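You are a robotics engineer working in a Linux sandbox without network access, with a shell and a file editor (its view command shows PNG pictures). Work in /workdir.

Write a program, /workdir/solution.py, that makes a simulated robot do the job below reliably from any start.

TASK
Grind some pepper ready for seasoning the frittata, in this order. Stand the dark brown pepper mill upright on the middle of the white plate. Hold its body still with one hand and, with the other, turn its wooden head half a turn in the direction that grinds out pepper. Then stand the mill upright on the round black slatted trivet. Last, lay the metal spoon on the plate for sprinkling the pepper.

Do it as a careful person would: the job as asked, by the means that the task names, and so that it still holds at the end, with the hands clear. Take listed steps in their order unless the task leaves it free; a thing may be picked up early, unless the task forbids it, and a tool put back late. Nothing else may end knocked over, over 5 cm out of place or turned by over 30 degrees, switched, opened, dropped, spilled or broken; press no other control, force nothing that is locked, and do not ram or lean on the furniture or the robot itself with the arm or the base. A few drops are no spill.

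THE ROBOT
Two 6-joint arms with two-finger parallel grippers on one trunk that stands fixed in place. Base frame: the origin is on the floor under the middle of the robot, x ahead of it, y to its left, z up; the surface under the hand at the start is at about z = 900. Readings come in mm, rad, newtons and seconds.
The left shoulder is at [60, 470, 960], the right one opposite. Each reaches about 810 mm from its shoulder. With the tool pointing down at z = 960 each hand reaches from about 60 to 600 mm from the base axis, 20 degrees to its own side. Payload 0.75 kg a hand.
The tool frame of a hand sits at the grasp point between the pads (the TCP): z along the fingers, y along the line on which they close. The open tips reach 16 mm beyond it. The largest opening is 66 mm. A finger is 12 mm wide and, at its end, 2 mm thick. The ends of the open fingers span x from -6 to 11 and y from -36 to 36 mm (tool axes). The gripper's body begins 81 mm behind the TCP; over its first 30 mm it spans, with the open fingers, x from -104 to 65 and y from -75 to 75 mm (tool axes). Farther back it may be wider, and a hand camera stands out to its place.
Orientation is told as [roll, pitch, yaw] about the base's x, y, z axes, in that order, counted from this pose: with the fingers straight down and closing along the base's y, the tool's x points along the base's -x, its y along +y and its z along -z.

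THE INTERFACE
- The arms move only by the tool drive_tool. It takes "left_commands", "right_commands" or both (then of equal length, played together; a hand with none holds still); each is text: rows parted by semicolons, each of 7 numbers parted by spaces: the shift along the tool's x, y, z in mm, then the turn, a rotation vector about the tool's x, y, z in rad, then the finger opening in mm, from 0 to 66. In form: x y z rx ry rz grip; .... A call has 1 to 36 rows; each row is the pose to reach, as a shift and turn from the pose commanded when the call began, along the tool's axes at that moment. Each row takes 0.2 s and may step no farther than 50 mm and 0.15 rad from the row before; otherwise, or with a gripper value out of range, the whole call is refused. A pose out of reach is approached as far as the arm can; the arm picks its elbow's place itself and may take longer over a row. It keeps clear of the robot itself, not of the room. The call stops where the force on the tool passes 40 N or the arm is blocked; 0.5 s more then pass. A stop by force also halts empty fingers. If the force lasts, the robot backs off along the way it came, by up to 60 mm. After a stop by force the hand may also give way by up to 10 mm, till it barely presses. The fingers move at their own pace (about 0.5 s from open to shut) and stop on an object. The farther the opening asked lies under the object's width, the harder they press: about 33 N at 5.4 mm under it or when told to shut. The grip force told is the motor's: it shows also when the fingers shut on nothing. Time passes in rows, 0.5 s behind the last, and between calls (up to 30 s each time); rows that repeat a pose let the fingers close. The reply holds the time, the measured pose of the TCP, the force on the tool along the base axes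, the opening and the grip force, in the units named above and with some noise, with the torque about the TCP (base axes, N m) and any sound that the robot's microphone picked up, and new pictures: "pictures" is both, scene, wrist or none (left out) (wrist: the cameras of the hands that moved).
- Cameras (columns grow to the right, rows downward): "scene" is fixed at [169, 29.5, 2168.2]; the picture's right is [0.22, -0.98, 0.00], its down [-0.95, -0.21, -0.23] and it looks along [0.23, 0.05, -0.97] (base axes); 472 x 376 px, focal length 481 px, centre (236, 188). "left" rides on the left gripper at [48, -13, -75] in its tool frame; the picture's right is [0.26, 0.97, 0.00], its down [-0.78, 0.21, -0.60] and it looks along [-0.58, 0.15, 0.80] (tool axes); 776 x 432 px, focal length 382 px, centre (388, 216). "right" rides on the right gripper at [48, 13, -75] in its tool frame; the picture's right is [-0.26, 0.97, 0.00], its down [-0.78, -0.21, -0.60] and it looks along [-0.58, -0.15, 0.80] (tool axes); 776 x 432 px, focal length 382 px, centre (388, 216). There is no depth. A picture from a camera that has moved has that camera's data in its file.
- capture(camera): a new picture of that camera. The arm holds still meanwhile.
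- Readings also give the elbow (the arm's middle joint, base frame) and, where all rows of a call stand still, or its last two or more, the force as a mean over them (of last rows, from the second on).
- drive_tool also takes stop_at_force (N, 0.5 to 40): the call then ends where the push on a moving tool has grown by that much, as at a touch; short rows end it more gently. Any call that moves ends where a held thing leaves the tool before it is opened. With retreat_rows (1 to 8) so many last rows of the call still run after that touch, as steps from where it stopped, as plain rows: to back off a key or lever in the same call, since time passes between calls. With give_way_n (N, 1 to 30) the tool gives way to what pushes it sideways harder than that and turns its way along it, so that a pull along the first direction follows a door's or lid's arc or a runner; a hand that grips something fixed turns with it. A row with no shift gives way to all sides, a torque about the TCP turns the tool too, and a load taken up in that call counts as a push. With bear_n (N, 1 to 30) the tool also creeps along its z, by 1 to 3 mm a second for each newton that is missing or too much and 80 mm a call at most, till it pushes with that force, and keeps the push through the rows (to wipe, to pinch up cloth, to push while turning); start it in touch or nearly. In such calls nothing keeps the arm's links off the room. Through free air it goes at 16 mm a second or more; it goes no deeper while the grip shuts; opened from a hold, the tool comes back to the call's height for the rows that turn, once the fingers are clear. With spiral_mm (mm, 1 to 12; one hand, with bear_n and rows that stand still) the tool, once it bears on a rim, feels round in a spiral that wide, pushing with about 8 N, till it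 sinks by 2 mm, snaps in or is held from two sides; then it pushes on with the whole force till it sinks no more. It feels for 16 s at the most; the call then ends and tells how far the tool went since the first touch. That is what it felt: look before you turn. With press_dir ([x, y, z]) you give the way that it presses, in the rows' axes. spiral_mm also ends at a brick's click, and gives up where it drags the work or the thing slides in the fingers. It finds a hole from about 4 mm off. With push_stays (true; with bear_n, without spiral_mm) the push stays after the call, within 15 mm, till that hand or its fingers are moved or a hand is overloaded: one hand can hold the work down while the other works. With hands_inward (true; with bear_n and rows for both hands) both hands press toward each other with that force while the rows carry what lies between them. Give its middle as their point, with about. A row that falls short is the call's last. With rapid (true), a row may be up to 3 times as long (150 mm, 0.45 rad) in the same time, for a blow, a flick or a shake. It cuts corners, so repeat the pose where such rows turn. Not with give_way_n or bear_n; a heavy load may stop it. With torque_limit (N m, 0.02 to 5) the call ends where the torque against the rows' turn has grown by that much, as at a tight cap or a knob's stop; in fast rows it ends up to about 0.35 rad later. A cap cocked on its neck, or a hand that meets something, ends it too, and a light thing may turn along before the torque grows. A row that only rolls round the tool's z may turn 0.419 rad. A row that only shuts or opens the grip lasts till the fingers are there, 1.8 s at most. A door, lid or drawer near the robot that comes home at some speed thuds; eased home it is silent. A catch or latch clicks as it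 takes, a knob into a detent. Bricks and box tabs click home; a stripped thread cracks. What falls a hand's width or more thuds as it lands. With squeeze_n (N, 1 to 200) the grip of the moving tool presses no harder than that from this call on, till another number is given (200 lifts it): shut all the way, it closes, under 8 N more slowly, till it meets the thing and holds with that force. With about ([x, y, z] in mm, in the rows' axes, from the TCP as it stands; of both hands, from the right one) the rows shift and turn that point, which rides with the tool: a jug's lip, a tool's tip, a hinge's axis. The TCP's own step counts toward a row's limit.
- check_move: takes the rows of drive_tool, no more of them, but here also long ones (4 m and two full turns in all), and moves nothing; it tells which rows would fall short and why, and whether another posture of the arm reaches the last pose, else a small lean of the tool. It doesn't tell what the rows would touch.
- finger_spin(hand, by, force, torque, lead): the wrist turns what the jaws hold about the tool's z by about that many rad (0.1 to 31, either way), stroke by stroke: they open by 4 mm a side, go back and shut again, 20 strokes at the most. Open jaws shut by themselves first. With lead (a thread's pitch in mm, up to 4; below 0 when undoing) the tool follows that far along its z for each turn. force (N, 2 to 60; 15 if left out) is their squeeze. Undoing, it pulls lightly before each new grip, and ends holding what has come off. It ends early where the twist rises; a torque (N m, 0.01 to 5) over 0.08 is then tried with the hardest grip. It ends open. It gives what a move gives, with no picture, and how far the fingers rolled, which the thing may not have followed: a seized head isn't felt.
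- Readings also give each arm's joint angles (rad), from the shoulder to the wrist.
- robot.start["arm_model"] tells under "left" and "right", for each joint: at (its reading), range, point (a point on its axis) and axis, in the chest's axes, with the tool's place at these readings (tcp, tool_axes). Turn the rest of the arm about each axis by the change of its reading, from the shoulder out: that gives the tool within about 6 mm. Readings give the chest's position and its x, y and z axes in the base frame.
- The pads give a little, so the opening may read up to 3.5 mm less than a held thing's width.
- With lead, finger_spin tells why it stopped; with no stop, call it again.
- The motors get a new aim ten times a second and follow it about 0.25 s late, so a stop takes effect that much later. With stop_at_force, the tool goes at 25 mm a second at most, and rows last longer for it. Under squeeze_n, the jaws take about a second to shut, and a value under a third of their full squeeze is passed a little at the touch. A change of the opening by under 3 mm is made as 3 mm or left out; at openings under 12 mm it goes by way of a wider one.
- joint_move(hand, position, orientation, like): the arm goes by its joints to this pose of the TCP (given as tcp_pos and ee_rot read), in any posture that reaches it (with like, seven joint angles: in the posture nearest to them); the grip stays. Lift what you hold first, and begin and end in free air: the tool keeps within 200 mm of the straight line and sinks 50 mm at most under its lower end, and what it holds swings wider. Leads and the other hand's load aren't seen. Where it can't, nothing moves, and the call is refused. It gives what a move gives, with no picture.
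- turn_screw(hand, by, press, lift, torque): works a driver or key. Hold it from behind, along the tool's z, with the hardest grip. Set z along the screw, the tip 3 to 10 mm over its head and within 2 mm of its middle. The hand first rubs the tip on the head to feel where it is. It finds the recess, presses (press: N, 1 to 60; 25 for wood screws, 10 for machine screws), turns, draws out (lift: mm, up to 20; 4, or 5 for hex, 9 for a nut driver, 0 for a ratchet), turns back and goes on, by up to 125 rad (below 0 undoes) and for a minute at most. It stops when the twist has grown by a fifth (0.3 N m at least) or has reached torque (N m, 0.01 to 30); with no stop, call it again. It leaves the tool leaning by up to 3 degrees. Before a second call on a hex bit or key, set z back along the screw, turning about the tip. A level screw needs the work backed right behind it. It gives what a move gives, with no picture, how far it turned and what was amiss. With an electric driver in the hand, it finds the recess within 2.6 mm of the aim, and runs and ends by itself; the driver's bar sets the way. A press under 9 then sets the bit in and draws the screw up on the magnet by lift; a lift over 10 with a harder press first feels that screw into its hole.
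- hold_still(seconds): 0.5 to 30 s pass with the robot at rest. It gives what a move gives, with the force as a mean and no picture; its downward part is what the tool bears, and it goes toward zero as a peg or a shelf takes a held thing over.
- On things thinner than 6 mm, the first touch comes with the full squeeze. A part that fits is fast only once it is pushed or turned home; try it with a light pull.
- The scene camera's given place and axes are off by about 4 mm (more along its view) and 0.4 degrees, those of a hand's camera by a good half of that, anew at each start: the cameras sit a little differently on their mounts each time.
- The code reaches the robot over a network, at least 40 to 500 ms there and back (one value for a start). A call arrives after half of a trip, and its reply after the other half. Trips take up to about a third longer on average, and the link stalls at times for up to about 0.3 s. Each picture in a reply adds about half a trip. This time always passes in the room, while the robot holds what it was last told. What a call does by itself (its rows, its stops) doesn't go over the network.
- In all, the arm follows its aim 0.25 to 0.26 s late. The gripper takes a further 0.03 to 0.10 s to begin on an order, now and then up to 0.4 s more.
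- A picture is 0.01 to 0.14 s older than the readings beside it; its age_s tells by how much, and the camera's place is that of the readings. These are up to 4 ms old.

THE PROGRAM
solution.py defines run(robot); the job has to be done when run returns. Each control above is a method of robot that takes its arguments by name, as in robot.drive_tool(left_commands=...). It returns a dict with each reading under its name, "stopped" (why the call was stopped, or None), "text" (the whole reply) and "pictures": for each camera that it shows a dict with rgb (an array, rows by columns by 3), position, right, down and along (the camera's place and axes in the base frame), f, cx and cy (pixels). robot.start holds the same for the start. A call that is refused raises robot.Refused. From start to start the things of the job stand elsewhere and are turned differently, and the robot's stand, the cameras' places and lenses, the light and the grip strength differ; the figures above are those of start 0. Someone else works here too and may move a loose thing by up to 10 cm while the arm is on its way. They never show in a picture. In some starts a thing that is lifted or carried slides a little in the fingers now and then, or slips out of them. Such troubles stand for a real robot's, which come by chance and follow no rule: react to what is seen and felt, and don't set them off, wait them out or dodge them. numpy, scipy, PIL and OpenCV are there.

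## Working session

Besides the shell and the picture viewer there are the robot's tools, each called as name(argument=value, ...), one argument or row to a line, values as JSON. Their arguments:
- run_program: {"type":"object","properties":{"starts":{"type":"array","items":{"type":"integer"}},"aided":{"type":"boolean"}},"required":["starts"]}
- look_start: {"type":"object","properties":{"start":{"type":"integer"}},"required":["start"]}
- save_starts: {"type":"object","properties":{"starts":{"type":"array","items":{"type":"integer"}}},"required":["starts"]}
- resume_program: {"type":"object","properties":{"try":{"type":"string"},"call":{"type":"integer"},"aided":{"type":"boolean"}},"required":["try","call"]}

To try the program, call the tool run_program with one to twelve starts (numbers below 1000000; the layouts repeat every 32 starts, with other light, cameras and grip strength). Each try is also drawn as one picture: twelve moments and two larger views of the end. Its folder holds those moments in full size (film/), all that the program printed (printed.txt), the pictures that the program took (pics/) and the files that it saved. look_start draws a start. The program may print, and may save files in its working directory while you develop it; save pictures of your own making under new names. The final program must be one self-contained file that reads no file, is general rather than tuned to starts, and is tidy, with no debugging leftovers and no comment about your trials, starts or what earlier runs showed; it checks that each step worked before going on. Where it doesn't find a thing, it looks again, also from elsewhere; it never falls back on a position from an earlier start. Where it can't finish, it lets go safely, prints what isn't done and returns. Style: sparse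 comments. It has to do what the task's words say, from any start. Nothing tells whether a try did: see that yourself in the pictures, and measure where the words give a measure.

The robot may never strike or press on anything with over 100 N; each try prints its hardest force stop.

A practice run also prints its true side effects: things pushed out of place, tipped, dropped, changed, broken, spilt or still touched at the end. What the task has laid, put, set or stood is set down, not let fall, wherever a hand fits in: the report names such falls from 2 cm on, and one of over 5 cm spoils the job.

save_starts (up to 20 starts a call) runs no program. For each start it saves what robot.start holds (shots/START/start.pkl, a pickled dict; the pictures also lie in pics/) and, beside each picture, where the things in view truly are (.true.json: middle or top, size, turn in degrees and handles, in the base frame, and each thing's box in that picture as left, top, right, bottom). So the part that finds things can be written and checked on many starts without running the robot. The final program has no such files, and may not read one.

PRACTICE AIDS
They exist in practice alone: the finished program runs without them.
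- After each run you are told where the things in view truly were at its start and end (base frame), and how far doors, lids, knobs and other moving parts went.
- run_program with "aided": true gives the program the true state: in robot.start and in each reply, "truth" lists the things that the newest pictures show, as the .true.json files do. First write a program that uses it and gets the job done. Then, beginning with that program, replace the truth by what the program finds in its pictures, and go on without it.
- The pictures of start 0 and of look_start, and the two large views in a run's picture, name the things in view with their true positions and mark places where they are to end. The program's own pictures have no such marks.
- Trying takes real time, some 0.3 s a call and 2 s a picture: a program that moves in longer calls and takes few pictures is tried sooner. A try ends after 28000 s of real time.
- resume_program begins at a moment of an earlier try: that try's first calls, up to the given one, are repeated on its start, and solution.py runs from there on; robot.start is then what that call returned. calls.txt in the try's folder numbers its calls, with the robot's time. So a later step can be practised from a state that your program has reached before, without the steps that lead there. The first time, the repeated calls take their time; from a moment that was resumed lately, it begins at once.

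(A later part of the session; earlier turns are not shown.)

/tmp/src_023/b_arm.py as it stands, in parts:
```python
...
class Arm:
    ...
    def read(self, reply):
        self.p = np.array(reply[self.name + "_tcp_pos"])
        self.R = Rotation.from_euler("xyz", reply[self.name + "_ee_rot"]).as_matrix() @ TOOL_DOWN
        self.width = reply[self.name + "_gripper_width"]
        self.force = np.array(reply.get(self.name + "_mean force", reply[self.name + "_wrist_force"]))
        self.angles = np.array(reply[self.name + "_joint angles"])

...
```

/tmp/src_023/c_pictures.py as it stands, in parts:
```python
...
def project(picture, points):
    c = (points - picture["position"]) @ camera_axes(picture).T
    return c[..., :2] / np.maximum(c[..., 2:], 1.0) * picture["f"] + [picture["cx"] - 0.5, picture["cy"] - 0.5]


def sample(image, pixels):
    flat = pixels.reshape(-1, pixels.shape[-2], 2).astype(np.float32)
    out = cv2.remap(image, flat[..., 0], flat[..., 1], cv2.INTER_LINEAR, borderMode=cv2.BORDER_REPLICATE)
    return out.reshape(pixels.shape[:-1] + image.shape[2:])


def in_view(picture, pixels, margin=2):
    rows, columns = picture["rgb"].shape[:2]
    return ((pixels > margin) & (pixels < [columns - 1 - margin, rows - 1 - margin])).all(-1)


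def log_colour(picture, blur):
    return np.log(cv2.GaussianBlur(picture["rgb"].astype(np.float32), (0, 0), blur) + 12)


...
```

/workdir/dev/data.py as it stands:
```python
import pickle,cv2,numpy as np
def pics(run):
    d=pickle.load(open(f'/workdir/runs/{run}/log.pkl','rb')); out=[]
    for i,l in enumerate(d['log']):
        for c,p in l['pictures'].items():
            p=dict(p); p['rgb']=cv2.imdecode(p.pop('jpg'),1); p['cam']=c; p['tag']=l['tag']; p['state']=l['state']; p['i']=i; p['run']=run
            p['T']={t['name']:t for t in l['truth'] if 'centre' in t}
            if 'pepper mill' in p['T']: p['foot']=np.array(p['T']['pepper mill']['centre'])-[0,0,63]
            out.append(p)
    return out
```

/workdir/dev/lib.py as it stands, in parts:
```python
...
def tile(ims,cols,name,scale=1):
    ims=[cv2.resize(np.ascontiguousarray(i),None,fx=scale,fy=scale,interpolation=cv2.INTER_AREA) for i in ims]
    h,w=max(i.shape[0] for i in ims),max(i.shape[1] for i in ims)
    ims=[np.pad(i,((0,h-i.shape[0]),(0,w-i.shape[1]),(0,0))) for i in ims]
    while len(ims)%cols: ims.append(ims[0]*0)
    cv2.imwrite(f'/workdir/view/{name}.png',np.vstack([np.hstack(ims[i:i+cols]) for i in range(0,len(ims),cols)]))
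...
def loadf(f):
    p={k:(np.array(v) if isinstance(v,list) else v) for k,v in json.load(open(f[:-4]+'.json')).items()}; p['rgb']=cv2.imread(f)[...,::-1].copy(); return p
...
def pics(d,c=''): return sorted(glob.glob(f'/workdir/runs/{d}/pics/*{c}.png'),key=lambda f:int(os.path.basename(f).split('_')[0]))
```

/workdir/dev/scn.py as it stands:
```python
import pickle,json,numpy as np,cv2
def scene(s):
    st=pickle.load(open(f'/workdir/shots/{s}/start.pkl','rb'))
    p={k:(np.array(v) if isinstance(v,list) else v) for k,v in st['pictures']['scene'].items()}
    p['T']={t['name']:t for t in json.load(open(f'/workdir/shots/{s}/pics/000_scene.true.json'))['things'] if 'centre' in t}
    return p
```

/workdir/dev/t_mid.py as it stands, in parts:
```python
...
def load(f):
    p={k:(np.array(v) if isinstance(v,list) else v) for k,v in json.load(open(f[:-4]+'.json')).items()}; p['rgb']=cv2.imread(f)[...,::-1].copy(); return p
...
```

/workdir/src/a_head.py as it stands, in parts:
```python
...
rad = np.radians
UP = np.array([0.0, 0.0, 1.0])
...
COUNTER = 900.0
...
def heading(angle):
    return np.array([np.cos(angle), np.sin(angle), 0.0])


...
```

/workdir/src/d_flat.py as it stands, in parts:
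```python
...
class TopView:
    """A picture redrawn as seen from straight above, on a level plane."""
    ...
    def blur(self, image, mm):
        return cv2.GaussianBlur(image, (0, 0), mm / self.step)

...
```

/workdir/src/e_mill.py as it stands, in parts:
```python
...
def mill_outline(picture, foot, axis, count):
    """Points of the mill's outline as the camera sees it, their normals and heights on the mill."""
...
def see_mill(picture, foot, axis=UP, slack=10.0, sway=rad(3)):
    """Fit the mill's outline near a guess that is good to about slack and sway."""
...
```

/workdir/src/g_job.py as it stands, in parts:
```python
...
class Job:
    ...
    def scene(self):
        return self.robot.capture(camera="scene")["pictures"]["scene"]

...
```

```bash
cd /workdir && cat src/g_job.py; cat dev/lib.py dev/ed.py
```

```text
# ---------------------------------------------------------------- the job

class Job:
    def __init__(self, robot):
        self.robot = robot
        self.arms = Arm(robot, "left"), Arm(robot, "right")
        self.places, self.empty, self.before = {}, [], None
        self.turned = 0.0

    def scene(self):
        return self.robot.capture(camera="scene")["pictures"]["scene"]

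    def pictures(self, first):
        """Views of the counter: the scene camera's, the same with the arms swung aside, then the hands'."""
        yield first
        self.clear()
        for arm in self.arms:
            arm.swing(rad(70))
        picture = self.scene()
        for arm in self.arms:
            arm.swing(0)
        yield picture
        for arm in self.arms:
            yield arm.look()
            arm.swing(rad(-45))
            picture = arm.look()
            arm.swing(0)
            yield picture

    def find(self, name, picture):
        see, least = {"plate": (see_plate, 0.35), "trivet": (see_trivet, 0.35), "spoon": (self.spot_spoon, 0.4),
                      "mill": (lambda picture: spot_mill(picture, lambda p: self.support(picture, p)), 0.32)}[name]
        for picture in self.pictures(picture):
            found = see(picture)
            if found.score > least and sum(level_gap(found[0], p) < 5 for p in self.empty) < 2:
                self.places[name] = found[0]
                return found
        raise Failed(f"the {name} was not found")

    def spot_spoon(self, picture):
        """The spoon on the plate, on the counter, or wherever it has got to since it was first seen."""
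        fits = [see_spoon(picture, PLATE_WELL + 14, self.places["plate"], 70),
                see_spoon(picture, COUNTER + SPOON_MIDDLE)]
        if self.before and level_gap(picture["position"], self.before["position"]) < 1:
            fits.append(see_spoon(picture, COUNTER + 17, before=self.before))
        return max(fits, key=lambda fit: fit.score)

    def support(self, picture, p):
        """Height of what a thing at p rests on."""
        for name, radius, height in (("plate", 130, PLATE_WELL), ("trivet", 85, TRIVET_TOP)):
            if name in self.places and level_gap(p, self.places[name]) < radius:
                return height
        ring = np.array([[np.r_[p[:2], BOARD_TOP] + 55 * heading(a) for a in np.arange(0, 6.28, 0.1)]])
        colour = sample(log_colour(picture, 1), project(picture, ring))[0]
        wood = (colour[:, 1] - colour[:, 2] > 0.25) & (colour[:, 0] - colour[:, 1] < 0.34)
        return BOARD_TOP if wood.mean() > 0.2 else COUNTER

    def arm_for(self, mill, goal):
        """The arm that is best placed to bring the mill to the goal, with the other one out of its way."""
        def effort(arm):
            if not upright(mill):
                return plan_lying(arm, mill)
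            return arm.distance(mill.foot) > REACH, max(arm.distance(mill.foot), arm.distance(goal))

        arm, other = sorted(self.arms, key=effort)
        other.park()
        return arm

    def stand_mill(self, name):
        """Stand the mill on the middle of the plate or the trivet, unless it is there."""
        for _ in range(4):
            picture = self.scene()
            goal = self.find(name, picture).place
            mill = self.find("mill", picture)
            if upright(mill) and level_gap(mill.foot, goal) < {"plate": 14, "trivet": 25}[name]:
                return
            arm = self.arm_for(mill, goal)
            self.carry_mill(arm, mill, name if arm.distance(goal) < REACH else "plate")
        raise Failed(f"the mill would not stand on the {name}")

    def carry_mill(self, arm, mill, name):
        see, height = {"plate": (see_plate, PLATE_WELL), "trivet": (see_trivet, TRIVET_TOP)}[name]
        goal = self.places[name]
        foot = np.r_[goal[:2], PLATE_RIM + 30]
        lifted = np.r_[mill.foot[:2] + 30 * unit(goal - mill.foot)[:2], max(mill.foot[2] + 30, foot[2])]
        if upright(mill):
            lean = arm.lean_for(lambda a: [(p + WAIST * UP, aim(arm.bearing(p), a)) for p in (mill.foot, lifted, foot)],
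                                rad(62), rad(76))
            seen = grasp_standing(arm, mill, lean)
        else:
            _, lean, tilt = plan_lying(arm, mill)
            seen = grasp_lying(arm, mill, lean, tilt)
        error, plumb = seen.foot - mill.foot, unit(UP + seen.axis - mill.axis) if upright(mill) else UP
        grasp = feel_grasp(arm, waist_grasp(lean))

        # The arm's own errors turn with it about its shoulder.
        def pose(foot):
            swing = turn([0, 0, arm.bearing(foot) - arm.bearing(mill.foot)])
            return side_pose(arm, grasp, Mill(foot + swing @ error, swing @ plumb))

        arm.laden = True
        arm.move(arm.p + 14 * UP, arm.R, step=5)
        if upright(mill):
            arm.move(*pose(lifted), step=10)
        else:
            arm.move(np.r_[arm.p[:2], foot[2] + WAIST + 20], arm.R, step=15)
            p, R = pose(foot + 20 * UP)
            arm.move((p + arm.p) / 2, aim(arm.bearing((p + arm.p) / 2), rad(20)), step=15)
            arm.move(p, R, step=10)
        grasp = feel_grasp(arm, grasp)
        for _ in range(4):
            arm.move(*pose(foot), step=18)
            grasp = feel_grasp(arm, grasp)
            picture = self.scene()
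            seen = see(picture, goal, 130)
            if seen.score > 0.2:
                goal = self.places[name] = seen.place
            hanging = see_mill(picture, foot, UP, np.array([12, 12, 0]), rad(2))
            miss = goal - foot - ramp(hanging.score, 0.35, 0.7) * (hanging.foot - foot)
            foot[:2] += miss[:2]
            if np.linalg.norm(miss[:2]) < 15:
                break
        arm.move(*pose(np.r_[foot[:2], height + 14]), step=8)
        if not arm.lower(45):
            raise Failed(f"the mill did not come to rest on the {name}")
        arm.release()
        arm.withdraw()
        survey_mill(arm, Mill(np.r_[goal[:2], height]), rad(40))

    def grind(self):
        self.stand_mill("plate")
        foot = self.places["mill"]
        turner, holder = sorted(self.arms, key=lambda arm: arm.distance(foot))
        survey = survey_mill(turner, Mill(foot), rad(20))
        grasp_standing(holder, Mill(foot), rad(78))
        mill = sight_mill(turner, survey, 5, rad(2))
        swing = HALF_TURN / 6
        lean = turner.lean_for(lambda a: [head_pose(turner, holder, mill, a, twist, 35) for twist in (-swing, swing)],
                               0, rad(35))

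        def pose(mill, twist, back=0.0):
            return head_pose(turner, holder, mill, lean, twist, back)

        # The fingers pass on either side of the nut, and only then turn round it.
        turner.move(pose(mill, 0, 48)[0], aim(turner.bearing(foot), lean))
        mill = close_in(turner, mill, lambda mill: pose(mill, -swing, 45), [4, 3, 10])
        for _ in range(6):
            left = HALF_TURN - self.turned
            stroke = left / np.ceil(left / (2.2 * swing))
            mill = close_in(turner, mill, lambda mill: pose(mill, -stroke / 2), [2.5, 2, 3])
            self.turned += twist_head(turner, mill, stroke)
            if HALF_TURN - self.turned < rad(5):
                return self.clear()
            turner.follow([pose(mill, twist) for twist in np.linspace(stroke, 0, 10) - stroke / 2])
        raise Failed("the head did not go round")

    def lay_spoon(self):
        """Lay the spoon on the plate, unless it is there."""
        for _ in range(4):
            self.clear()
            picture = self.scene()
            plate = self.find("plate", picture).place
            spoon = self.find("spoon", picture)
            if level_gap(spoon.place, plate) < 45:
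                return
            self.before = self.before or picture
            self.carry_spoon(self.arms[1], spoon, plate)
        raise Failed("the spoon would not lie on the plate")

    def carry_spoon(self, arm, spoon, plate):
        flip = np.pi * (np.cos(spoon.yaw - arm.bearing(spoon.place)) < 0)
        yaw = spoon.yaw + flip
        arm.move(spoon.place - 95 * heading(yaw) + 120 * UP, aim(yaw, rad(10)))
        self.empty.append(spoon.place)
        seen = sight_spoon(arm, spoon, 10)
        self.empty.pop()
        error = np.clip(seen.place - spoon.place, [-25, -25, -4], [25, 25, 10])

        # A spoon that lies across the plate's rim is taken by its free end, and hangs lower.
        beyond = level_gap(spoon.place, plate) - PLATE_RADIUS
        along, rise = (-28.0, 66) if abs(beyond) < 35 else (3.0, 44)

        def over(plate, lean, height):
            yaw = arm.bearing(plate)
            place = np.r_[(plate - 8 * heading(yaw))[:2], COUNTER + SPOON_MIDDLE + height]
            place += turn([0, 0, yaw - arm.bearing(spoon.place)]) @ error
            p, R = spoon_pose(Seen(place, yaw + flip), Pinch(flip, lean, along))
            return p - heading(yaw) * np.clip(700 * (arm.stretch(p, R) - STRETCH - 0.01), 0, 22), R

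        lean = arm.lean_for(lambda a: [over(plate, a, rise)], rad(10), rad(45))
        grasp_spoon(arm, seen, Pinch(flip, lean, along), PLATE_RIM if beyond < 45 else COUNTER)
        arm.laden = True
        arm.move(arm.p + 44 * UP, arm.R, step=10)
        arm.move(*over(plate, lean, rise), step=18)
        again = see_plate(self.scene(), plate, 130)
        arm.move(*over(again.place if again.score > 0.2 else plate, lean, 32), step=10)
        if not arm.lower(50):
            raise Failed("the spoon did not come to rest on the plate")
        arm.release(32.0)

    def clear(self):
        """Set down what the hands hold and take them out of the way, the upper one first."""
        for arm in sorted(self.arms, key=lambda arm: -arm.p[2]):
            if arm.laden:
                arm.relax()
                if arm.width > 1:
                    arm.lower(120)
            if arm.opening == 0:
                arm.release()
            if not arm.parked():
                arm.withdraw()
                arm.opening = OPEN
                arm.park()

    def attempt(self, step, tries=5):
        for _ in range(tries):
            try:
                step()
                return True
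            except (Failed, ValueError, self.robot.Refused) as why:
                print(f"Setback: {why}.")
                if step != self.clear:
                    self.attempt(self.clear, 3)
        return False


def run(robot):
    job = Job(robot)
    steps = [("grinding pepper over the plate", job.grind),
             ("standing the mill on the trivet", lambda: job.stand_mill("trivet")),
             ("laying the spoon on the plate", job.lay_spoon),
             ("checking that the mill still stands on the trivet", lambda: job.stand_mill("trivet")),
             ("taking the hands away", job.clear)]
    while steps and job.attempt(steps[0][1]):
        steps.pop(0)
    print("Not done: " + "; ".join(name for name, _ in steps) + "." if steps else "Done.")
import sys,glob,time; sys.path.insert(0,'/workdir/dev')
from scn import *
from data import *
exec(''.join(open(f).read() for f in sorted(glob.glob('/workdir/src/*.py'))))
np.set_printoptions(precision=1,suppress=True,linewidth=220)
def draw(p,m,col=(0,255,0),im=None):
    im=p['rgb'][...,::-1].copy() if im is None else im
    for q in project(p,mill_outline(p,m.foot,m.axis,200)[0]): cv2.circle(im,tuple(np.round(q).astype(int).tolist()),1,col,-1)
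    return im
def tile(ims,cols,name,scale=1):
    ims=[cv2.resize(np.ascontiguousarray(i),None,fx=scale,fy=scale,interpolation=cv2.INTER_AREA) for i in ims]
    h,w=max(i.shape[0] for i in ims),max(i.shape[1] for i in ims)
    ims=[np.pad(i,((0,h-i.shape[0]),(0,w-i.shape[1]),(0,0))) for i in ims]
    while len(ims)%cols: ims.append(ims[0]*0)
    cv2.imwrite(f'/workdir/view/{name}.png',np.vstack([np.hstack(ims[i:i+cols]) for i in range(0,len(ims),cols)]))
def draw_spoon(p,s,col=(0,255,0),im=None):
    im=p['rgb'][...,::-1].copy() if im is None else im
    ring=(np.r_[SPOON_SHAPE, SPOON_SHAPE[-2::-1] * [1, -1, 1]] - [0, 0, SPOON_MIDDLE])@turn([0,0,s.yaw]).T+s.place
    cv2.polylines(im,[np.round(project(p,ring)).astype(np.int32)],False,col,1)
    return im
import json,os
def loadf(f):
    p={k:(np.array(v) if isinstance(v,list) else v) for k,v in json.load(open(f[:-4]+'.json')).items()}; p['rgb']=cv2.imread(f)[...,::-1].copy(); return p
def crop(im,p,at,r=60,z=4):
    x,y=project(p,at).astype(int); im=np.pad(im,((r,r),(r,r),(0,0))); return cv2.resize(im[y:y+2*r,x:x+2*r],None,fx=z,fy=z,interpolation=cv2.INTER_CUBIC)
def pics(d,c=''): return sorted(glob.glob(f'/workdir/runs/{d}/pics/*{c}.png'),key=lambda f:int(os.path.basename(f).split('_')[0]))
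def sub(f,a,b):
    f='/workdir/'+f; s=open(f).read(); assert s.count(a)==1,(f,a,s.count(a)); open(f,'w').write(s.replace(a,b))
def between(f,a,b,new):
    f='/workdir/'+f; s=open(f).read(); i=s.index(a); j=s.index(b,i) if b else len(s); open(f,'w').write(s[:i]+new+s[j:])
```

```bash
cd /workdir && cat dev/scn.py dev/data.py dev/t_scene.py dev/t_spot.py dev/t_mid.py; ls shots | wc -l; nproc; ls runs | tail -40
```

```text
import pickle,json,numpy as np,cv2
def scene(s):
    st=pickle.load(open(f'/workdir/shots/{s}/start.pkl','rb'))
    p={k:(np.array(v) if isinstance(v,list) else v) for k,v in st['pictures']['scene'].items()}
    p['T']={t['name']:t for t in json.load(open(f'/workdir/shots/{s}/pics/000_scene.true.json'))['things'] if 'centre' in t}
    return p
import pickle,cv2,numpy as np
def pics(run):
    d=pickle.load(open(f'/workdir/runs/{run}/log.pkl','rb')); out=[]
    for i,l in enumerate(d['log']):
        for c,p in l['pictures'].items():
            p=dict(p); p['rgb']=cv2.imdecode(p.pop('jpg'),1); p['cam']=c; p['tag']=l['tag']; p['state']=l['state']; p['i']=i; p['run']=run
            p['T']={t['name']:t for t in l['truth'] if 'centre' in t}
            if 'pepper mill' in p['T']: p['foot']=np.array(p['T']['pepper mill']['centre'])-[0,0,63]
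            out.append(p)
    return out
exec(open('/workdir/dev/lib.py').read())
import os
for s in sorted(int(x) for x in os.listdir('shots')):
    p=scene(s); T=p['T']
    a=see_plate(p); b=see_trivet(p); c=see_spoon(p,908); t0=time.time(); m=spot_mill(p,lambda q:932); t=time.time()-t0
    e=lambda x,n:(x-T[n]['centre'])[:2] if n in T else np.zeros(2)*np.nan
    o=e(a.place,'dinner plate')
    E=[e(b.place,'trivet')-o,e(c.place,'spoon')-o,e(m.foot,'pepper mill')-o]
    if s>31 and (min(a.score,b.score)<.68 or c.score<.55) or m.score<0.6 or m.axis[2]<.9 or np.nanmax(np.abs(E))>7 or np.isnan(E).any():
        print(s,'%.2f %.2f %.2f %.2f'%(a.score,b.score,c.score,m.score),o,*E,m.axis,round(np.degrees(wrap(c.yaw-rad(T['spoon']['yaw'])))),p['position'].round(),'%.2f'%t)
exec(open('/workdir/dev/lib.py').read())
import pickle,re,multiprocessing as mp
def load(l,c):
    p=dict(l['pictures'][c]); p['rgb']=cv2.imdecode(p.pop('jpg'),1); return p
def one(d):
    L=pickle.load(open(d+'/log.pkl','rb'))['log']; T=open(d+'/trace.txt').read(); out=[]
    job=Job.__new__(Job); job.places={}
    for i,l in enumerate(L):
        last=None
        for t in l['truth']:
            if 'centre' in t and t['name'] in('dinner plate','trivet'): job.places[t['name'].split()[-1]]=np.array(t['centre'])
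            if 'centre' in t and t['name']=='pepper mill': last=t
        if 'scene' not in l['pictures'] or last is None or T.count(f'[{i+1}] see_mill scene')==0: continue
        if min(l['state'][a+'_gripper_width'] for a in('left','right'))<60: continue
        p=load(l,'scene'); F=[]
        def sm(*a,**k): r=see0(*a,**k); F.append(r); return r
        globals()['see_mill']=sm
        m=spot_mill(p,lambda q:job.support(p,q)); globals()['see_mill']=see0
        err=lambda m:np.linalg.norm((m.foot+63*m.axis-last['centre'])[:2])
        false=[max([f.score*stands_out(p,f) for f in F if err(f)>120],default=0),len(F)]
        out.append((d[14:],i+1,last['tilt'],round(m.score,2),round(err(m)),round(np.degrees(np.arccos(m.axis[2]))),*np.round(false,2).tolist()))
    return out
see0=see_mill
R=sum(mp.Pool(2).map(one,sorted(sum((glob.glob(f'/workdir/runs/{r}_*') for r in sys.argv[1:]),[]))),[])
print(len(R),'false max',np.array([r[6:] for r in R]).max(0).round(2).tolist(),'level min',sorted(r[3] for r in R if r[2]<4)[:8])
for r in R:
    if r[2]>3 or r[4]>22 or r[5]>3 or r[3]<.5: print(*r)
exec(open('/workdir/dev/lib.py').read())
import json,os,multiprocessing as mp
def load(f):
    p={k:(np.array(v) if isinstance(v,list) else v) for k,v in json.load(open(f[:-4]+'.json')).items()}; p['rgb']=cv2.imread(f)[...,::-1].copy(); return p
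def one(d):
    F=sorted(glob.glob(d+'/pics/*.png')); out=[]; last=None
    for f in F:
        if 'scene' not in f: continue
        p=load(f); pl=see_plate(p)
        if pl.score<.35: continue
        m=see_mill(p,np.r_[pl.place[:2],PLATE_WELL],UP,np.array([12,12,3]),rad(.5))
        if m.score*stands_out(p,m)>.45: out.append(f'{os.path.basename(f)[:3]}:{level_gap(m.foot,pl.place):.0f}mm'); last=f
        plate=pl.place
    hold=[f for f in F if 'scene' not in f and int(os.path.basename(f)[:3])<int(os.path.basename(last)[:3])][-1]
    best=None
    for f in F:
        if 'scene' in f or f<last: continue
        p=load(f); c=project(p,np.r_[plate[:2],PLATE_WELL]); dist=np.linalg.norm(p['position']-plate)
        if (plate-p['position'])@p['along']>50 and in_view(p,c,45):
            x,y=c.astype(int); im=p['rgb'][y-45:y+45,x-45:x+45]; w=(im.min(-1)>150).mean()
            if w>.85 and (best is None or dist<best[0]): best=dist,im
    h=cv2.resize(cv2.imread(hold),None,fx=.5,fy=.5,interpolation=cv2.INTER_AREA)
    if best: h[-126:,:126]=cv2.resize(best[1][...,::-1],(126,126))
    cv2.putText(h,d[-3:],(5,20),0,.6,(0,255,0),2)
    return d[14:],out,h
R=mp.Pool(2).map(one,sorted(glob.glob(f'/workdir/runs/{sys.argv[1]}_*')))
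for r in R: print(r[0],r[1])
tile([r[2] for r in R],4,'mid')
92
2
024_start51
024_start55
024_start60
025_start33
025_start34
025_start36
025_start39
025_start40
025_start42
025_start51
025_start55
026_start200
026_start201
026_start202
026_start203
026_start204
026_start205
026_start206
026_start207
026_start208
026_start209
026_start210
026_start211
027_start212
027_start213
027_start214
027_start215
027_start216
027_start217
027_start218
027_start219
027_start220
027_start221
027_start222
027_start223
029_start214
029_start216
029_start218
030_start218
031_start218
```

save_starts(
  starts=[400,401,402,403,404,405,406,407,408,409,410,411,412,413,414,415,416,417,418,419],
)

```text
shots/400: start.pkl, pics/000_scene.true.json, pics/000_right.true.json, pics/000_left.true.json
shots/401: start.pkl, pics/000_scene.true.json, pics/000_right.true.json, pics/000_left.true.json
shots/402: start.pkl, pics/000_scene.true.json, pics/000_right.true.json, pics/000_left.true.json
shots/403: start.pkl, pics/000_scene.true.json, pics/000_right.true.json, pics/000_left.true.json
shots/404: start.pkl, pics/000_scene.true.json, pics/000_right.true.json, pics/000_left.true.json
shots/405: start.pkl, pics/000_scene.true.json, pics/000_right.true.json, pics/000_left.true.json
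shots/406: start.pkl, pics/000_scene.true.json, pics/000_right.true.json, pics/000_left.true.json
shots/407: start.pkl, pics/000_scene.true.json, pics/000_right.true.json, pics/000_left.true.json
shots/408: start.pkl, pics/000_scene.true.json, pics/000_right.true.json, pics/000_left.true.json
shots/409: start.pkl, pics/000_scene.true.json, pics/000_right.true.json, pics/000_left.true.json
shots/410: start.pkl, pics/000_scene.true.json, pics/000_right.true.json, pics/000_left.true.json
shots/411: start.pkl, pics/000_scene.true.json, pics/000_right.true.json, pics/000_left.true.json
shots/412: start.pkl, pics/000_scene.true.json, pics/000_right.true.json, pics/000_left.true.json
shots/413: start.pkl, pics/000_scene.true.json, pics/000_right.true.json, pics/000_left.true.json
shots/414: start.pkl, pics/000_scene.true.json, pics/000_right.true.json, pics/000_left.true.json
shots/415: start.pkl, pics/000_scene.true.json, pics/000_right.true.json, pics/000_left.true.json
shots/416: start.pkl, pics/000_scene.true.json, pics/000_right.true.json, pics/000_left.true.json
shots/417: start.pkl, pics/000_scene.true.json, pics/000_right.true.json, pics/000_left.true.json
shots/418: start.pkl, pics/000_scene.true.json, pics/000_right.true.json, pics/000_left.true.json
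shots/419: start.pkl, pics/000_scene.true.json, pics/000_right.true.json, pics/000_left.true.json
```

save_starts(
  starts=[420,421,422,423,424,425,426,427,428,429,430,431,432,433,434,435,436,437,438,439],
)

```text
shots/420: start.pkl, pics/000_scene.true.json, pics/000_right.true.json, pics/000_left.true.json
shots/421: start.pkl, pics/000_scene.true.json, pics/000_right.true.json, pics/000_left.true.json
shots/422: start.pkl, pics/000_scene.true.json, pics/000_right.true.json, pics/000_left.true.json
shots/423: start.pkl, pics/000_scene.true.json, pics/000_right.true.json, pics/000_left.true.json
shots/424: start.pkl, pics/000_scene.true.json, pics/000_right.true.json, pics/000_left.true.json
shots/425: start.pkl, pics/000_scene.true.json, pics/000_right.true.json, pics/000_left.true.json
shots/426: start.pkl, pics/000_scene.true.json, pics/000_right.true.json, pics/000_left.true.json
shots/427: start.pkl, pics/000_scene.true.json, pics/000_right.true.json, pics/000_left.true.json
shots/428: start.pkl, pics/000_scene.true.json, pics/000_right.true.json, pics/000_left.true.json
shots/429: start.pkl, pics/000_scene.true.json, pics/000_right.true.json, pics/000_left.true.json
shots/430: start.pkl, pics/000_scene.true.json, pics/000_right.true.json, pics/000_left.true.json
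shots/431: start.pkl, pics/000_scene.true.json, pics/000_right.true.json, pics/000_left.true.json
shots/432: start.pkl, pics/000_scene.true.json, pics/000_right.true.json, pics/000_left.true.json
shots/433: start.pkl, pics/000_scene.true.json, pics/000_right.true.json, pics/000_left.true.json
shots/434: start.pkl, pics/000_scene.true.json, pics/000_right.true.json, pics/000_left.true.json
shots/435: start.pkl, pics/000_scene.true.json, pics/000_right.true.json, pics/000_left.true.json
shots/436: start.pkl, pics/000_scene.true.json, pics/000_right.true.json, pics/000_left.true.json
shots/437: start.pkl, pics/000_scene.true.json, pics/000_right.true.json, pics/000_left.true.json
shots/438: start.pkl, pics/000_scene.true.json, pics/000_right.true.json, pics/000_left.true.json
shots/439: start.pkl, pics/000_scene.true.json, pics/000_right.true.json, pics/000_left.true.json
```

save_starts(
  starts=[440,441,442,443,444,445,446,447,448,449,450,451,452,453,454,455,456,457,458,459],
)

```text
shots/440: start.pkl, pics/000_scene.true.json, pics/000_right.true.json, pics/000_left.true.json
shots/441: start.pkl, pics/000_scene.true.json, pics/000_right.true.json, pics/000_left.true.json
shots/442: start.pkl, pics/000_scene.true.json, pics/000_right.true.json, pics/000_left.true.json
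shots/443: start.pkl, pics/000_scene.true.json, pics/000_right.true.json, pics/000_left.true.json
shots/444: start.pkl, pics/000_scene.true.json, pics/000_right.true.json, pics/000_left.true.json
shots/445: start.pkl, pics/000_scene.true.json, pics/000_right.true.json, pics/000_left.true.json
shots/446: start.pkl, pics/000_scene.true.json, pics/000_right.true.json, pics/000_left.true.json
shots/447: start.pkl, pics/000_scene.true.json, pics/000_right.true.json, pics/000_left.true.json
shots/448: start.pkl, pics/000_scene.true.json, pics/000_right.true.json, pics/000_left.true.json
shots/449: start.pkl, pics/000_scene.true.json, pics/000_right.true.json, pics/000_left.true.json
shots/450: start.pkl, pics/000_scene.true.json, pics/000_right.true.json, pics/000_left.true.json
shots/451: start.pkl, pics/000_scene.true.json, pics/000_right.true.json, pics/000_left.true.json
shots/452: start.pkl, pics/000_scene.true.json, pics/000_right.true.json, pics/000_left.true.json
shots/453: start.pkl, pics/000_scene.true.json, pics/000_right.true.json, pics/000_left.true.json
shots/454: start.pkl, pics/000_scene.true.json, pics/000_right.true.json, pics/000_left.true.json
shots/455: start.pkl, pics/000_scene.true.json, pics/000_right.true.json, pics/000_left.true.json
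shots/456: start.pkl, pics/000_scene.true.json, pics/000_right.true.json, pics/000_left.true.json
shots/457: start.pkl, pics/000_scene.true.json, pics/000_right.true.json, pics/000_left.true.json
shots/458: start.pkl, pics/000_scene.true.json, pics/000_right.true.json, pics/000_left.true.json
shots/459: start.pkl, pics/000_scene.true.json, pics/000_right.true.json, pics/000_left.true.json
```

```bash
cd /workdir && cat > dev/t_col.py <<'E'
exec(open('/workdir/dev/lib.py').read())
import os
R=[]
for s in sorted(int(x) for x in os.listdir('shots')):
    p=scene(s); T=p['T']
    if not all(k in T for k in('pepper mill','dinner plate')): continue
    c=log_colour(p,1.0)
    def at(P): 
        v=np.median(sample(c,project(p,np.array(P))[None])[0],0); return [v.mean(),v[0]-v[1],v[1]-v[2]]
    pl=np.array(T['dinner plate']['centre']); m=np.array(T['pepper mill']['centre'])
    plate=at([pl+60*heading(a) for a in np.arange(0,6.28,.2)])
    cnt=at([[x,y,900] for x in np.arange(250,480,10) for y in np.arange(-600,600,10)])
    mill=at([m+h*UP for h in np.arange(-40,90,5)])
    board=at([np.r_[m[:2],938]+55*heading(a) for a in np.arange(0,6.28,.1)])
    v=np.median(c.reshape(-1,3),0)
    R.append([s,*plate,*cnt,*mill,*board,v.mean(),v[0]-v[1],v[1]-v[2]])
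R=np.array(R); np.save('/tmp/col.npy',R)
np.set_printoptions(precision=2)
print('start | plate L r y | counter | mill | board | median')
for q in (0,5,50,95,100): print(q,np.percentile(R,q,axis=0)[1:])
o=np.argsort(R[:,5])
print(R[o[:5]]); print(R[o[-8:]])
for n,b in(('plate',R[:,1:4]),('counter',R[:,4:7]),('median',R[:,13:16])):
    print(n)
    for k,a in(('cnt',R[:,4:7]),('mill',R[:,7:10]),('board',R[:,10:13])):
        print(' ',k,np.percentile(a-b,[0,5,50,95,100],axis=0).T.round(2).tolist())
E
python3 dev/t_col.py
```

```text
start | plate L r y | counter | mill | board | median
0 [ 5.26 -0.06 -0.03  4.15  0.11  0.07  4.15  0.27  0.14  4.64  0.15  0.04  4.25  0.03  0.01]
5 [ 5.37 -0.01  0.    4.31  0.15  0.11  4.32  0.35  0.28  4.78  0.19  0.14  4.38  0.08  0.05]
50 [5.51 0.03 0.06 4.5  0.2  0.17 4.6  0.44 0.41 4.99 0.27 0.39 4.53 0.14 0.11]
95 [5.58 0.08 0.11 4.65 0.27 0.22 4.77 0.52 0.53 5.13 0.6  0.47 4.66 0.21 0.17]
100 [5.59 0.1  0.14 4.82 0.33 0.28 4.92 0.55 0.56 5.22 0.67 0.51 4.84 0.28 0.23]
[[20.    5.54 -0.06 -0.01  4.47  0.11  0.09  4.53  0.37  0.38  5.05  0.16  0.35  4.53  0.03  0.01]
 [49.    5.5  -0.04  0.01  4.51  0.12  0.12  4.54  0.33  0.33  4.85  0.32  0.04  4.51  0.05  0.07]
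 [16.    5.42  0.01  0.02  4.56  0.13  0.11  4.55  0.34  0.28  4.67  0.44  0.16  4.48  0.08  0.08]
 [ 7.    5.59 -0.    0.    4.65  0.14  0.1   4.64  0.34  0.32  4.88  0.5   0.1   4.64  0.07  0.07]
 [26.    5.5  -0.    0.01  4.55  0.14  0.11  4.57  0.38  0.33  4.7   0.6   0.15  4.55  0.07  0.05]]
[[439.     5.47   0.08   0.07   4.4    0.27   0.19   4.52   0.5    0.4    5.07   0.29   0.43   4.49   0.2    0.11]
 [447.     5.52   0.04   0.1    4.52   0.27   0.22   4.64   0.49   0.43   4.97   0.2    0.39   4.52   0.18   0.16]
 [436.     5.5    0.07   0.12   4.45   0.27   0.21   4.68   0.52   0.51   5.08   0.28   0.47   4.54   0.18   0.15]
 [219.     5.51   0.06   0.09   4.5    0.27   0.22   4.53   0.55   0.56   4.96   0.31   0.49   4.54   0.21   0.16]
 [404.     5.52   0.04   0.1    4.5    0.28   0.22   4.64   0.54   0.52   5.02   0.29   0.43   4.52   0.23   0.17]
 [ 39.     5.48   0.1    0.1    4.49   0.32   0.23   4.64   0.52   0.48   4.98   0.36   0.44   4.46   0.28   0.19]
 [220.     5.51   0.05   0.11   4.55   0.33   0.25   4.69   0.53   0.46   4.88   0.48   0.27   4.6    0.26   0.2 ]
 [306.     5.52   0.05   0.08   4.56   0.33   0.28   4.66   0.55   0.5    5.17   0.31   0.49   4.57   0.27   0.23]]
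plate
  cnt [[-1.16, -1.11, -1.01, -0.9, -0.77], [0.12, 0.14, 0.17, 0.23, 0.28], [0.04, 0.08, 0.11, 0.16, 0.2]]
  mill [[-1.25, -1.08, -0.91, -0.77, -0.64], [0.23, 0.34, 0.41, 0.5, 0.52], [0.08, 0.25, 0.36, 0.46, 0.54]]
  board [[-0.83, -0.71, -0.51, -0.4, -0.34], [0.14, 0.17, 0.24, 0.58, 0.64], [0.03, 0.08, 0.33, 0.4, 0.44]]
counter
  cnt [[0.0, 0.0, 0.0, 0.0, 0.0], [0.0, 0.0, 0.0, 0.0, 0.0], [0.0, 0.0, 0.0, 0.0, 0.0]]
  mill [[-0.23, -0.07, 0.1, 0.24, 0.4], [0.08, 0.18, 0.24, 0.29, 0.3], [-0.0, 0.15, 0.24, 0.34, 0.39]]
  board [[0.05, 0.22, 0.51, 0.67, 0.79], [-0.1, -0.0, 0.05, 0.4, 0.49], [-0.1, -0.02, 0.22, 0.27, 0.29]]
median
  cnt [[-0.14, -0.11, -0.04, 0.02, 0.07], [0.02, 0.04, 0.07, 0.08, 0.11], [-0.01, 0.03, 0.05, 0.09, 0.1]]
  mill [[-0.22, -0.11, 0.06, 0.2, 0.35], [0.16, 0.23, 0.3, 0.36, 0.38], [0.05, 0.2, 0.3, 0.4, 0.44]]
  board [[0.08, 0.21, 0.46, 0.61, 0.66], [-0.04, 0.04, 0.13, 0.45, 0.55], [-0.03, 0.02, 0.27, 0.34, 0.37]]
```

```bash
cd /workdir && cat > dev/t_col2.py <<'E'
exec(open('/workdir/dev/lib.py').read())
import os,pickle
R=[]; ims=[]
def cast(p):
    view=TopView(p,COUNTER,step=8); c=view.colour[view.allowed&view.shown]; v=np.median(c,0)
    return [v.mean(),np.median(c[:,0]-c[:,1]),np.median(c[:,1]-c[:,2])]
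for s in sorted(int(x) for x in os.listdir('shots')):
    st=pickle.load(open(f'/workdir/shots/{s}/start.pkl','rb'))
    P=[{k:(np.array(v) if isinstance(v,list) else v) for k,v in st['pictures'][c].items()} for c in('scene','left','right')]
    R.append([s,*sum((cast(p) for p in P),[])])
    if s in(220,306,20,39): ims+=[cv2.resize(p['rgb'][...,::-1],(388,260)) for p in P]
R=np.array(R); np.set_printoptions(precision=2)
for q in (0,5,50,95,100): print(q,np.percentile(R,q,axis=0)[1:])
print(np.corrcoef(R[:,[2,5,8]].T))
for k in(5,8):
    o=np.argsort(R[:,k]); print(R[o[:3]]); print(R[o[-4:]])
tile(ims,3,'casts')
for d in('027_start220','027_start219'):
    for c in('scene','left','right'):
        print(d,c,np.array([cast(loadf(f)) for f in pics(d,c)[:14]])[:,1].round(2))
E
python3 dev/t_col2.py 2>&1 | grep -v Warn
```

```text
  return _methods._mean(a, axis=axis, dtype=dtype,
  ret = um.true_divide(
  ret = ret.dtype.type(ret / rcount)
0 [ 4.19  0.1   0.06  4.41  0.   -0.02  4.24  0.08  0.11]
5 [4.37 0.14 0.09 4.46 0.02 0.03 4.47 0.15 0.14]
50 [4.57 0.19 0.15 4.62 0.07 0.08 4.65 0.21 0.2 ]
95 [4.74 0.23 0.21 4.8  0.13 0.14 4.79 0.26 0.25]
100 [4.88 0.3  0.24 4.9  0.15 0.16 4.89 0.31 0.28]
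[[1.   0.34 0.38]
 [0.34 1.   0.33]
 [0.38 0.33 1.  ]]
[[ 78.     4.63   0.16   0.07   4.79   0.    -0.01   4.7    0.18   0.15]
 [308.     4.49   0.15   0.15   4.64   0.     0.09   4.7    0.2    0.22]
 [ 16.     4.59   0.14   0.1    4.51   0.     0.05   4.64   0.15   0.17]]
[[410.     4.43   0.19   0.16   4.59   0.14   0.11   4.55   0.24   0.22]
 [411.     4.6    0.21   0.16   4.61   0.14   0.14   4.61   0.24   0.23]
 [ 35.     4.49   0.22   0.15   4.77   0.15   0.12   4.58   0.23   0.2 ]
 [ 26.     4.61   0.13   0.1    4.65   0.15   0.14   4.63   0.21   0.2 ]]
[[  9.     4.84   0.18   0.17   4.65   0.09   0.11   4.87   0.08   0.12]
 [301.     4.7    0.2    0.16   4.62   0.1    0.1    4.72   0.13   0.18]
 [ 12.     4.72   0.17   0.11   4.66   0.08   0.05   4.73   0.14   0.13]]
[[  0.     4.46   0.15   0.18   4.59   0.12   0.15   4.64   0.27   0.28]
 [414.     4.46   0.22   0.2    4.5    0.07   0.07   4.56   0.28   0.26]
 [ 47.     4.54   0.23   0.18   4.67   0.09   0.1    4.63   0.3    0.25]
 [ 33.     4.6    0.14   0.09   4.41   0.03   0.02   4.73   0.31   0.24]]
027_start220 scene [0.3  0.3  0.29 0.29 0.29 0.29 0.29 0.29 0.3  0.29 0.29 0.29 0.29 0.29]
027_start220 left [0.05 0.22  nan  nan  nan  nan 0.2  0.16 0.05 0.07 0.16 0.19 0.19 0.19]
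027_start220 right [0.26]
027_start219 scene [0.24 0.24 0.23 0.23 0.24 0.24 0.23 0.24 0.24 0.23 0.24 0.24]
027_start219 left [0.09 0.26  nan  nan  nan  nan 0.26 0.21 0.19 0.17 0.2  0.2  0.21 0.2 ]
027_start219 right [0.27 0.17 0.07 0.03 0.11 0.15 0.16 0.14 0.14 0.15 0.16 0.14 0.14]
```

View /workdir/view/casts.png

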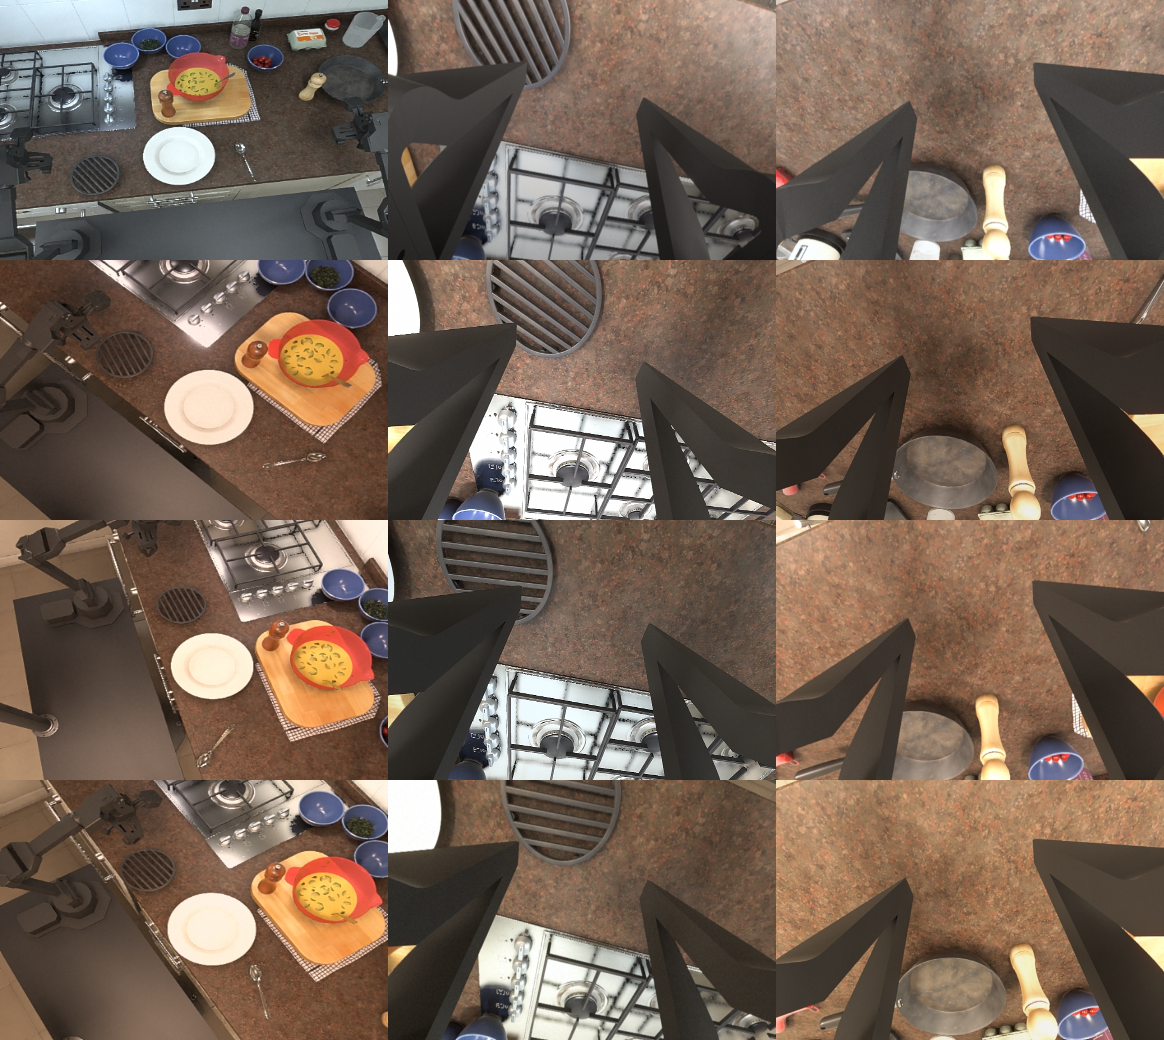

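```bash
cd /workdir && cat > dev/t_col3.py <<'E'
exec(open('/workdir/dev/lib.py').read())
import os,pickle,multiprocessing as mp
def cast(p,q=70):
    view=TopView(p,COUNTER,step=5); c=view.blur(view.colour,8)[view.allowed&view.shown&(view.points[...,0]<450)]
    h=-np.diff(c); m=h[:,0]>=np.median(h[:,0])
    return np.median(h[m],axis=0)
def start(s):
    st=pickle.load(open(f'/workdir/shots/{s}/start.pkl','rb'))
    return {c:{k:(np.array(v) if isinstance(v,list) else v) for k,v in st['pictures'][c].items()} for c in('scene','left','right')}
np.set_printoptions(precision=2)
R=np.array([[s,*np.concatenate([cast(p) for p in start(s).values()])] for s in sorted(int(x) for x in os.listdir('shots'))])
for q in (0,5,50,95,100): print(q,np.percentile(R,q,axis=0)[1:])
def load(l,c):
    p=dict(l['pictures'][c]); p['rgb']=cv2.imdecode(p.pop('jpg'),1); return p
def one(d):
    s=int(d.split('start')[1])
    if not os.path.exists(f'shots/{s}') or not os.path.exists(d+'/log.pkl'): return []
    L=pickle.load(open(d+'/log.pkl','rb'))['log']; out={}; S=start(s)
    for l in L:
        m=[t for t in l['truth'] if t['name']=='pepper mill' and 'centre' in t]
        for c in l['pictures']:
            if not m or m[0]['tilt']>3 or len(out.get(c,[]))>3: continue
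            p=load(l,c); foot=np.array(m[0]['centre'])-[0,0,63]
            if c!='scene' and not 150<np.linalg.norm(p['position']-foot-100*UP)<300: continue
            f=see_mill(p,foot,UP,14,rad(3))
            if f.score<.55: continue
            pts,_,h=mill_outline(p,f.foot,f.axis,80); inner=project(p,(pts+2*(f.foot+h[:,None]*f.axis))/3)
            out.setdefault(c,[]).append(np.median(-np.diff(sample(log_colour(p,1.2),inner[None])[0][in_view(p,inner)]),axis=0))
    return [(s,('scene','left','right').index(c),*cast(S[c]),*np.mean(v,0)) for c,v in out.items()]
D={d.split('start')[1]:d for r in('015','016','021','022','023','024','029') for d in glob.glob(f'runs/{r}_*')}
M=np.array(sum(mp.Pool(2).map(one,list(D.values())),[]))
for k in range(3):
    m=M[M[:,1]==k]; print(k,len(m),'corr',np.corrcoef(m[:,2],m[:,4])[0,1].round(2),np.corrcoef(m[:,3],m[:,5])[0,1].round(2),'mill',m[:,4:].mean(0),m[:,4:].std(0),'diff',(m[:,4:]-m[:,2:4]).mean(0),(m[:,4:]-m[:,2:4]).std(0),'range',m[:,4].min().round(2),m[:,4].max().round(2))
E
time python3 dev/t_col3.py 2>&1 | grep -v Warn
```

```text
0 [0.12 0.08 0.13 0.08 0.12 0.11]
5 [0.16 0.11 0.16 0.12 0.18 0.15]
50 [0.21 0.18 0.21 0.18 0.24 0.22]
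95 [0.28 0.24 0.26 0.23 0.29 0.27]
100 [0.33 0.28 0.28 0.26 0.34 0.29]
0 38 corr 0.21 0.45 mill [0.38 0.31] [0.04 0.04] diff [0.17 0.14] [0.04 0.04] range 0.3 0.44
1 35 corr 0.76 0.58 mill [0.44 0.38] [0.04 0.05] diff [0.23 0.21] [0.02 0.04] range 0.37 0.53
2 35 corr 0.89 0.74 mill [0.46 0.41] [0.04 0.05] diff [0.22 0.2 ] [0.02 0.03] range 0.37 0.52
real	0m38.246s
user	1m9.604s
sys	0m2.833s
```

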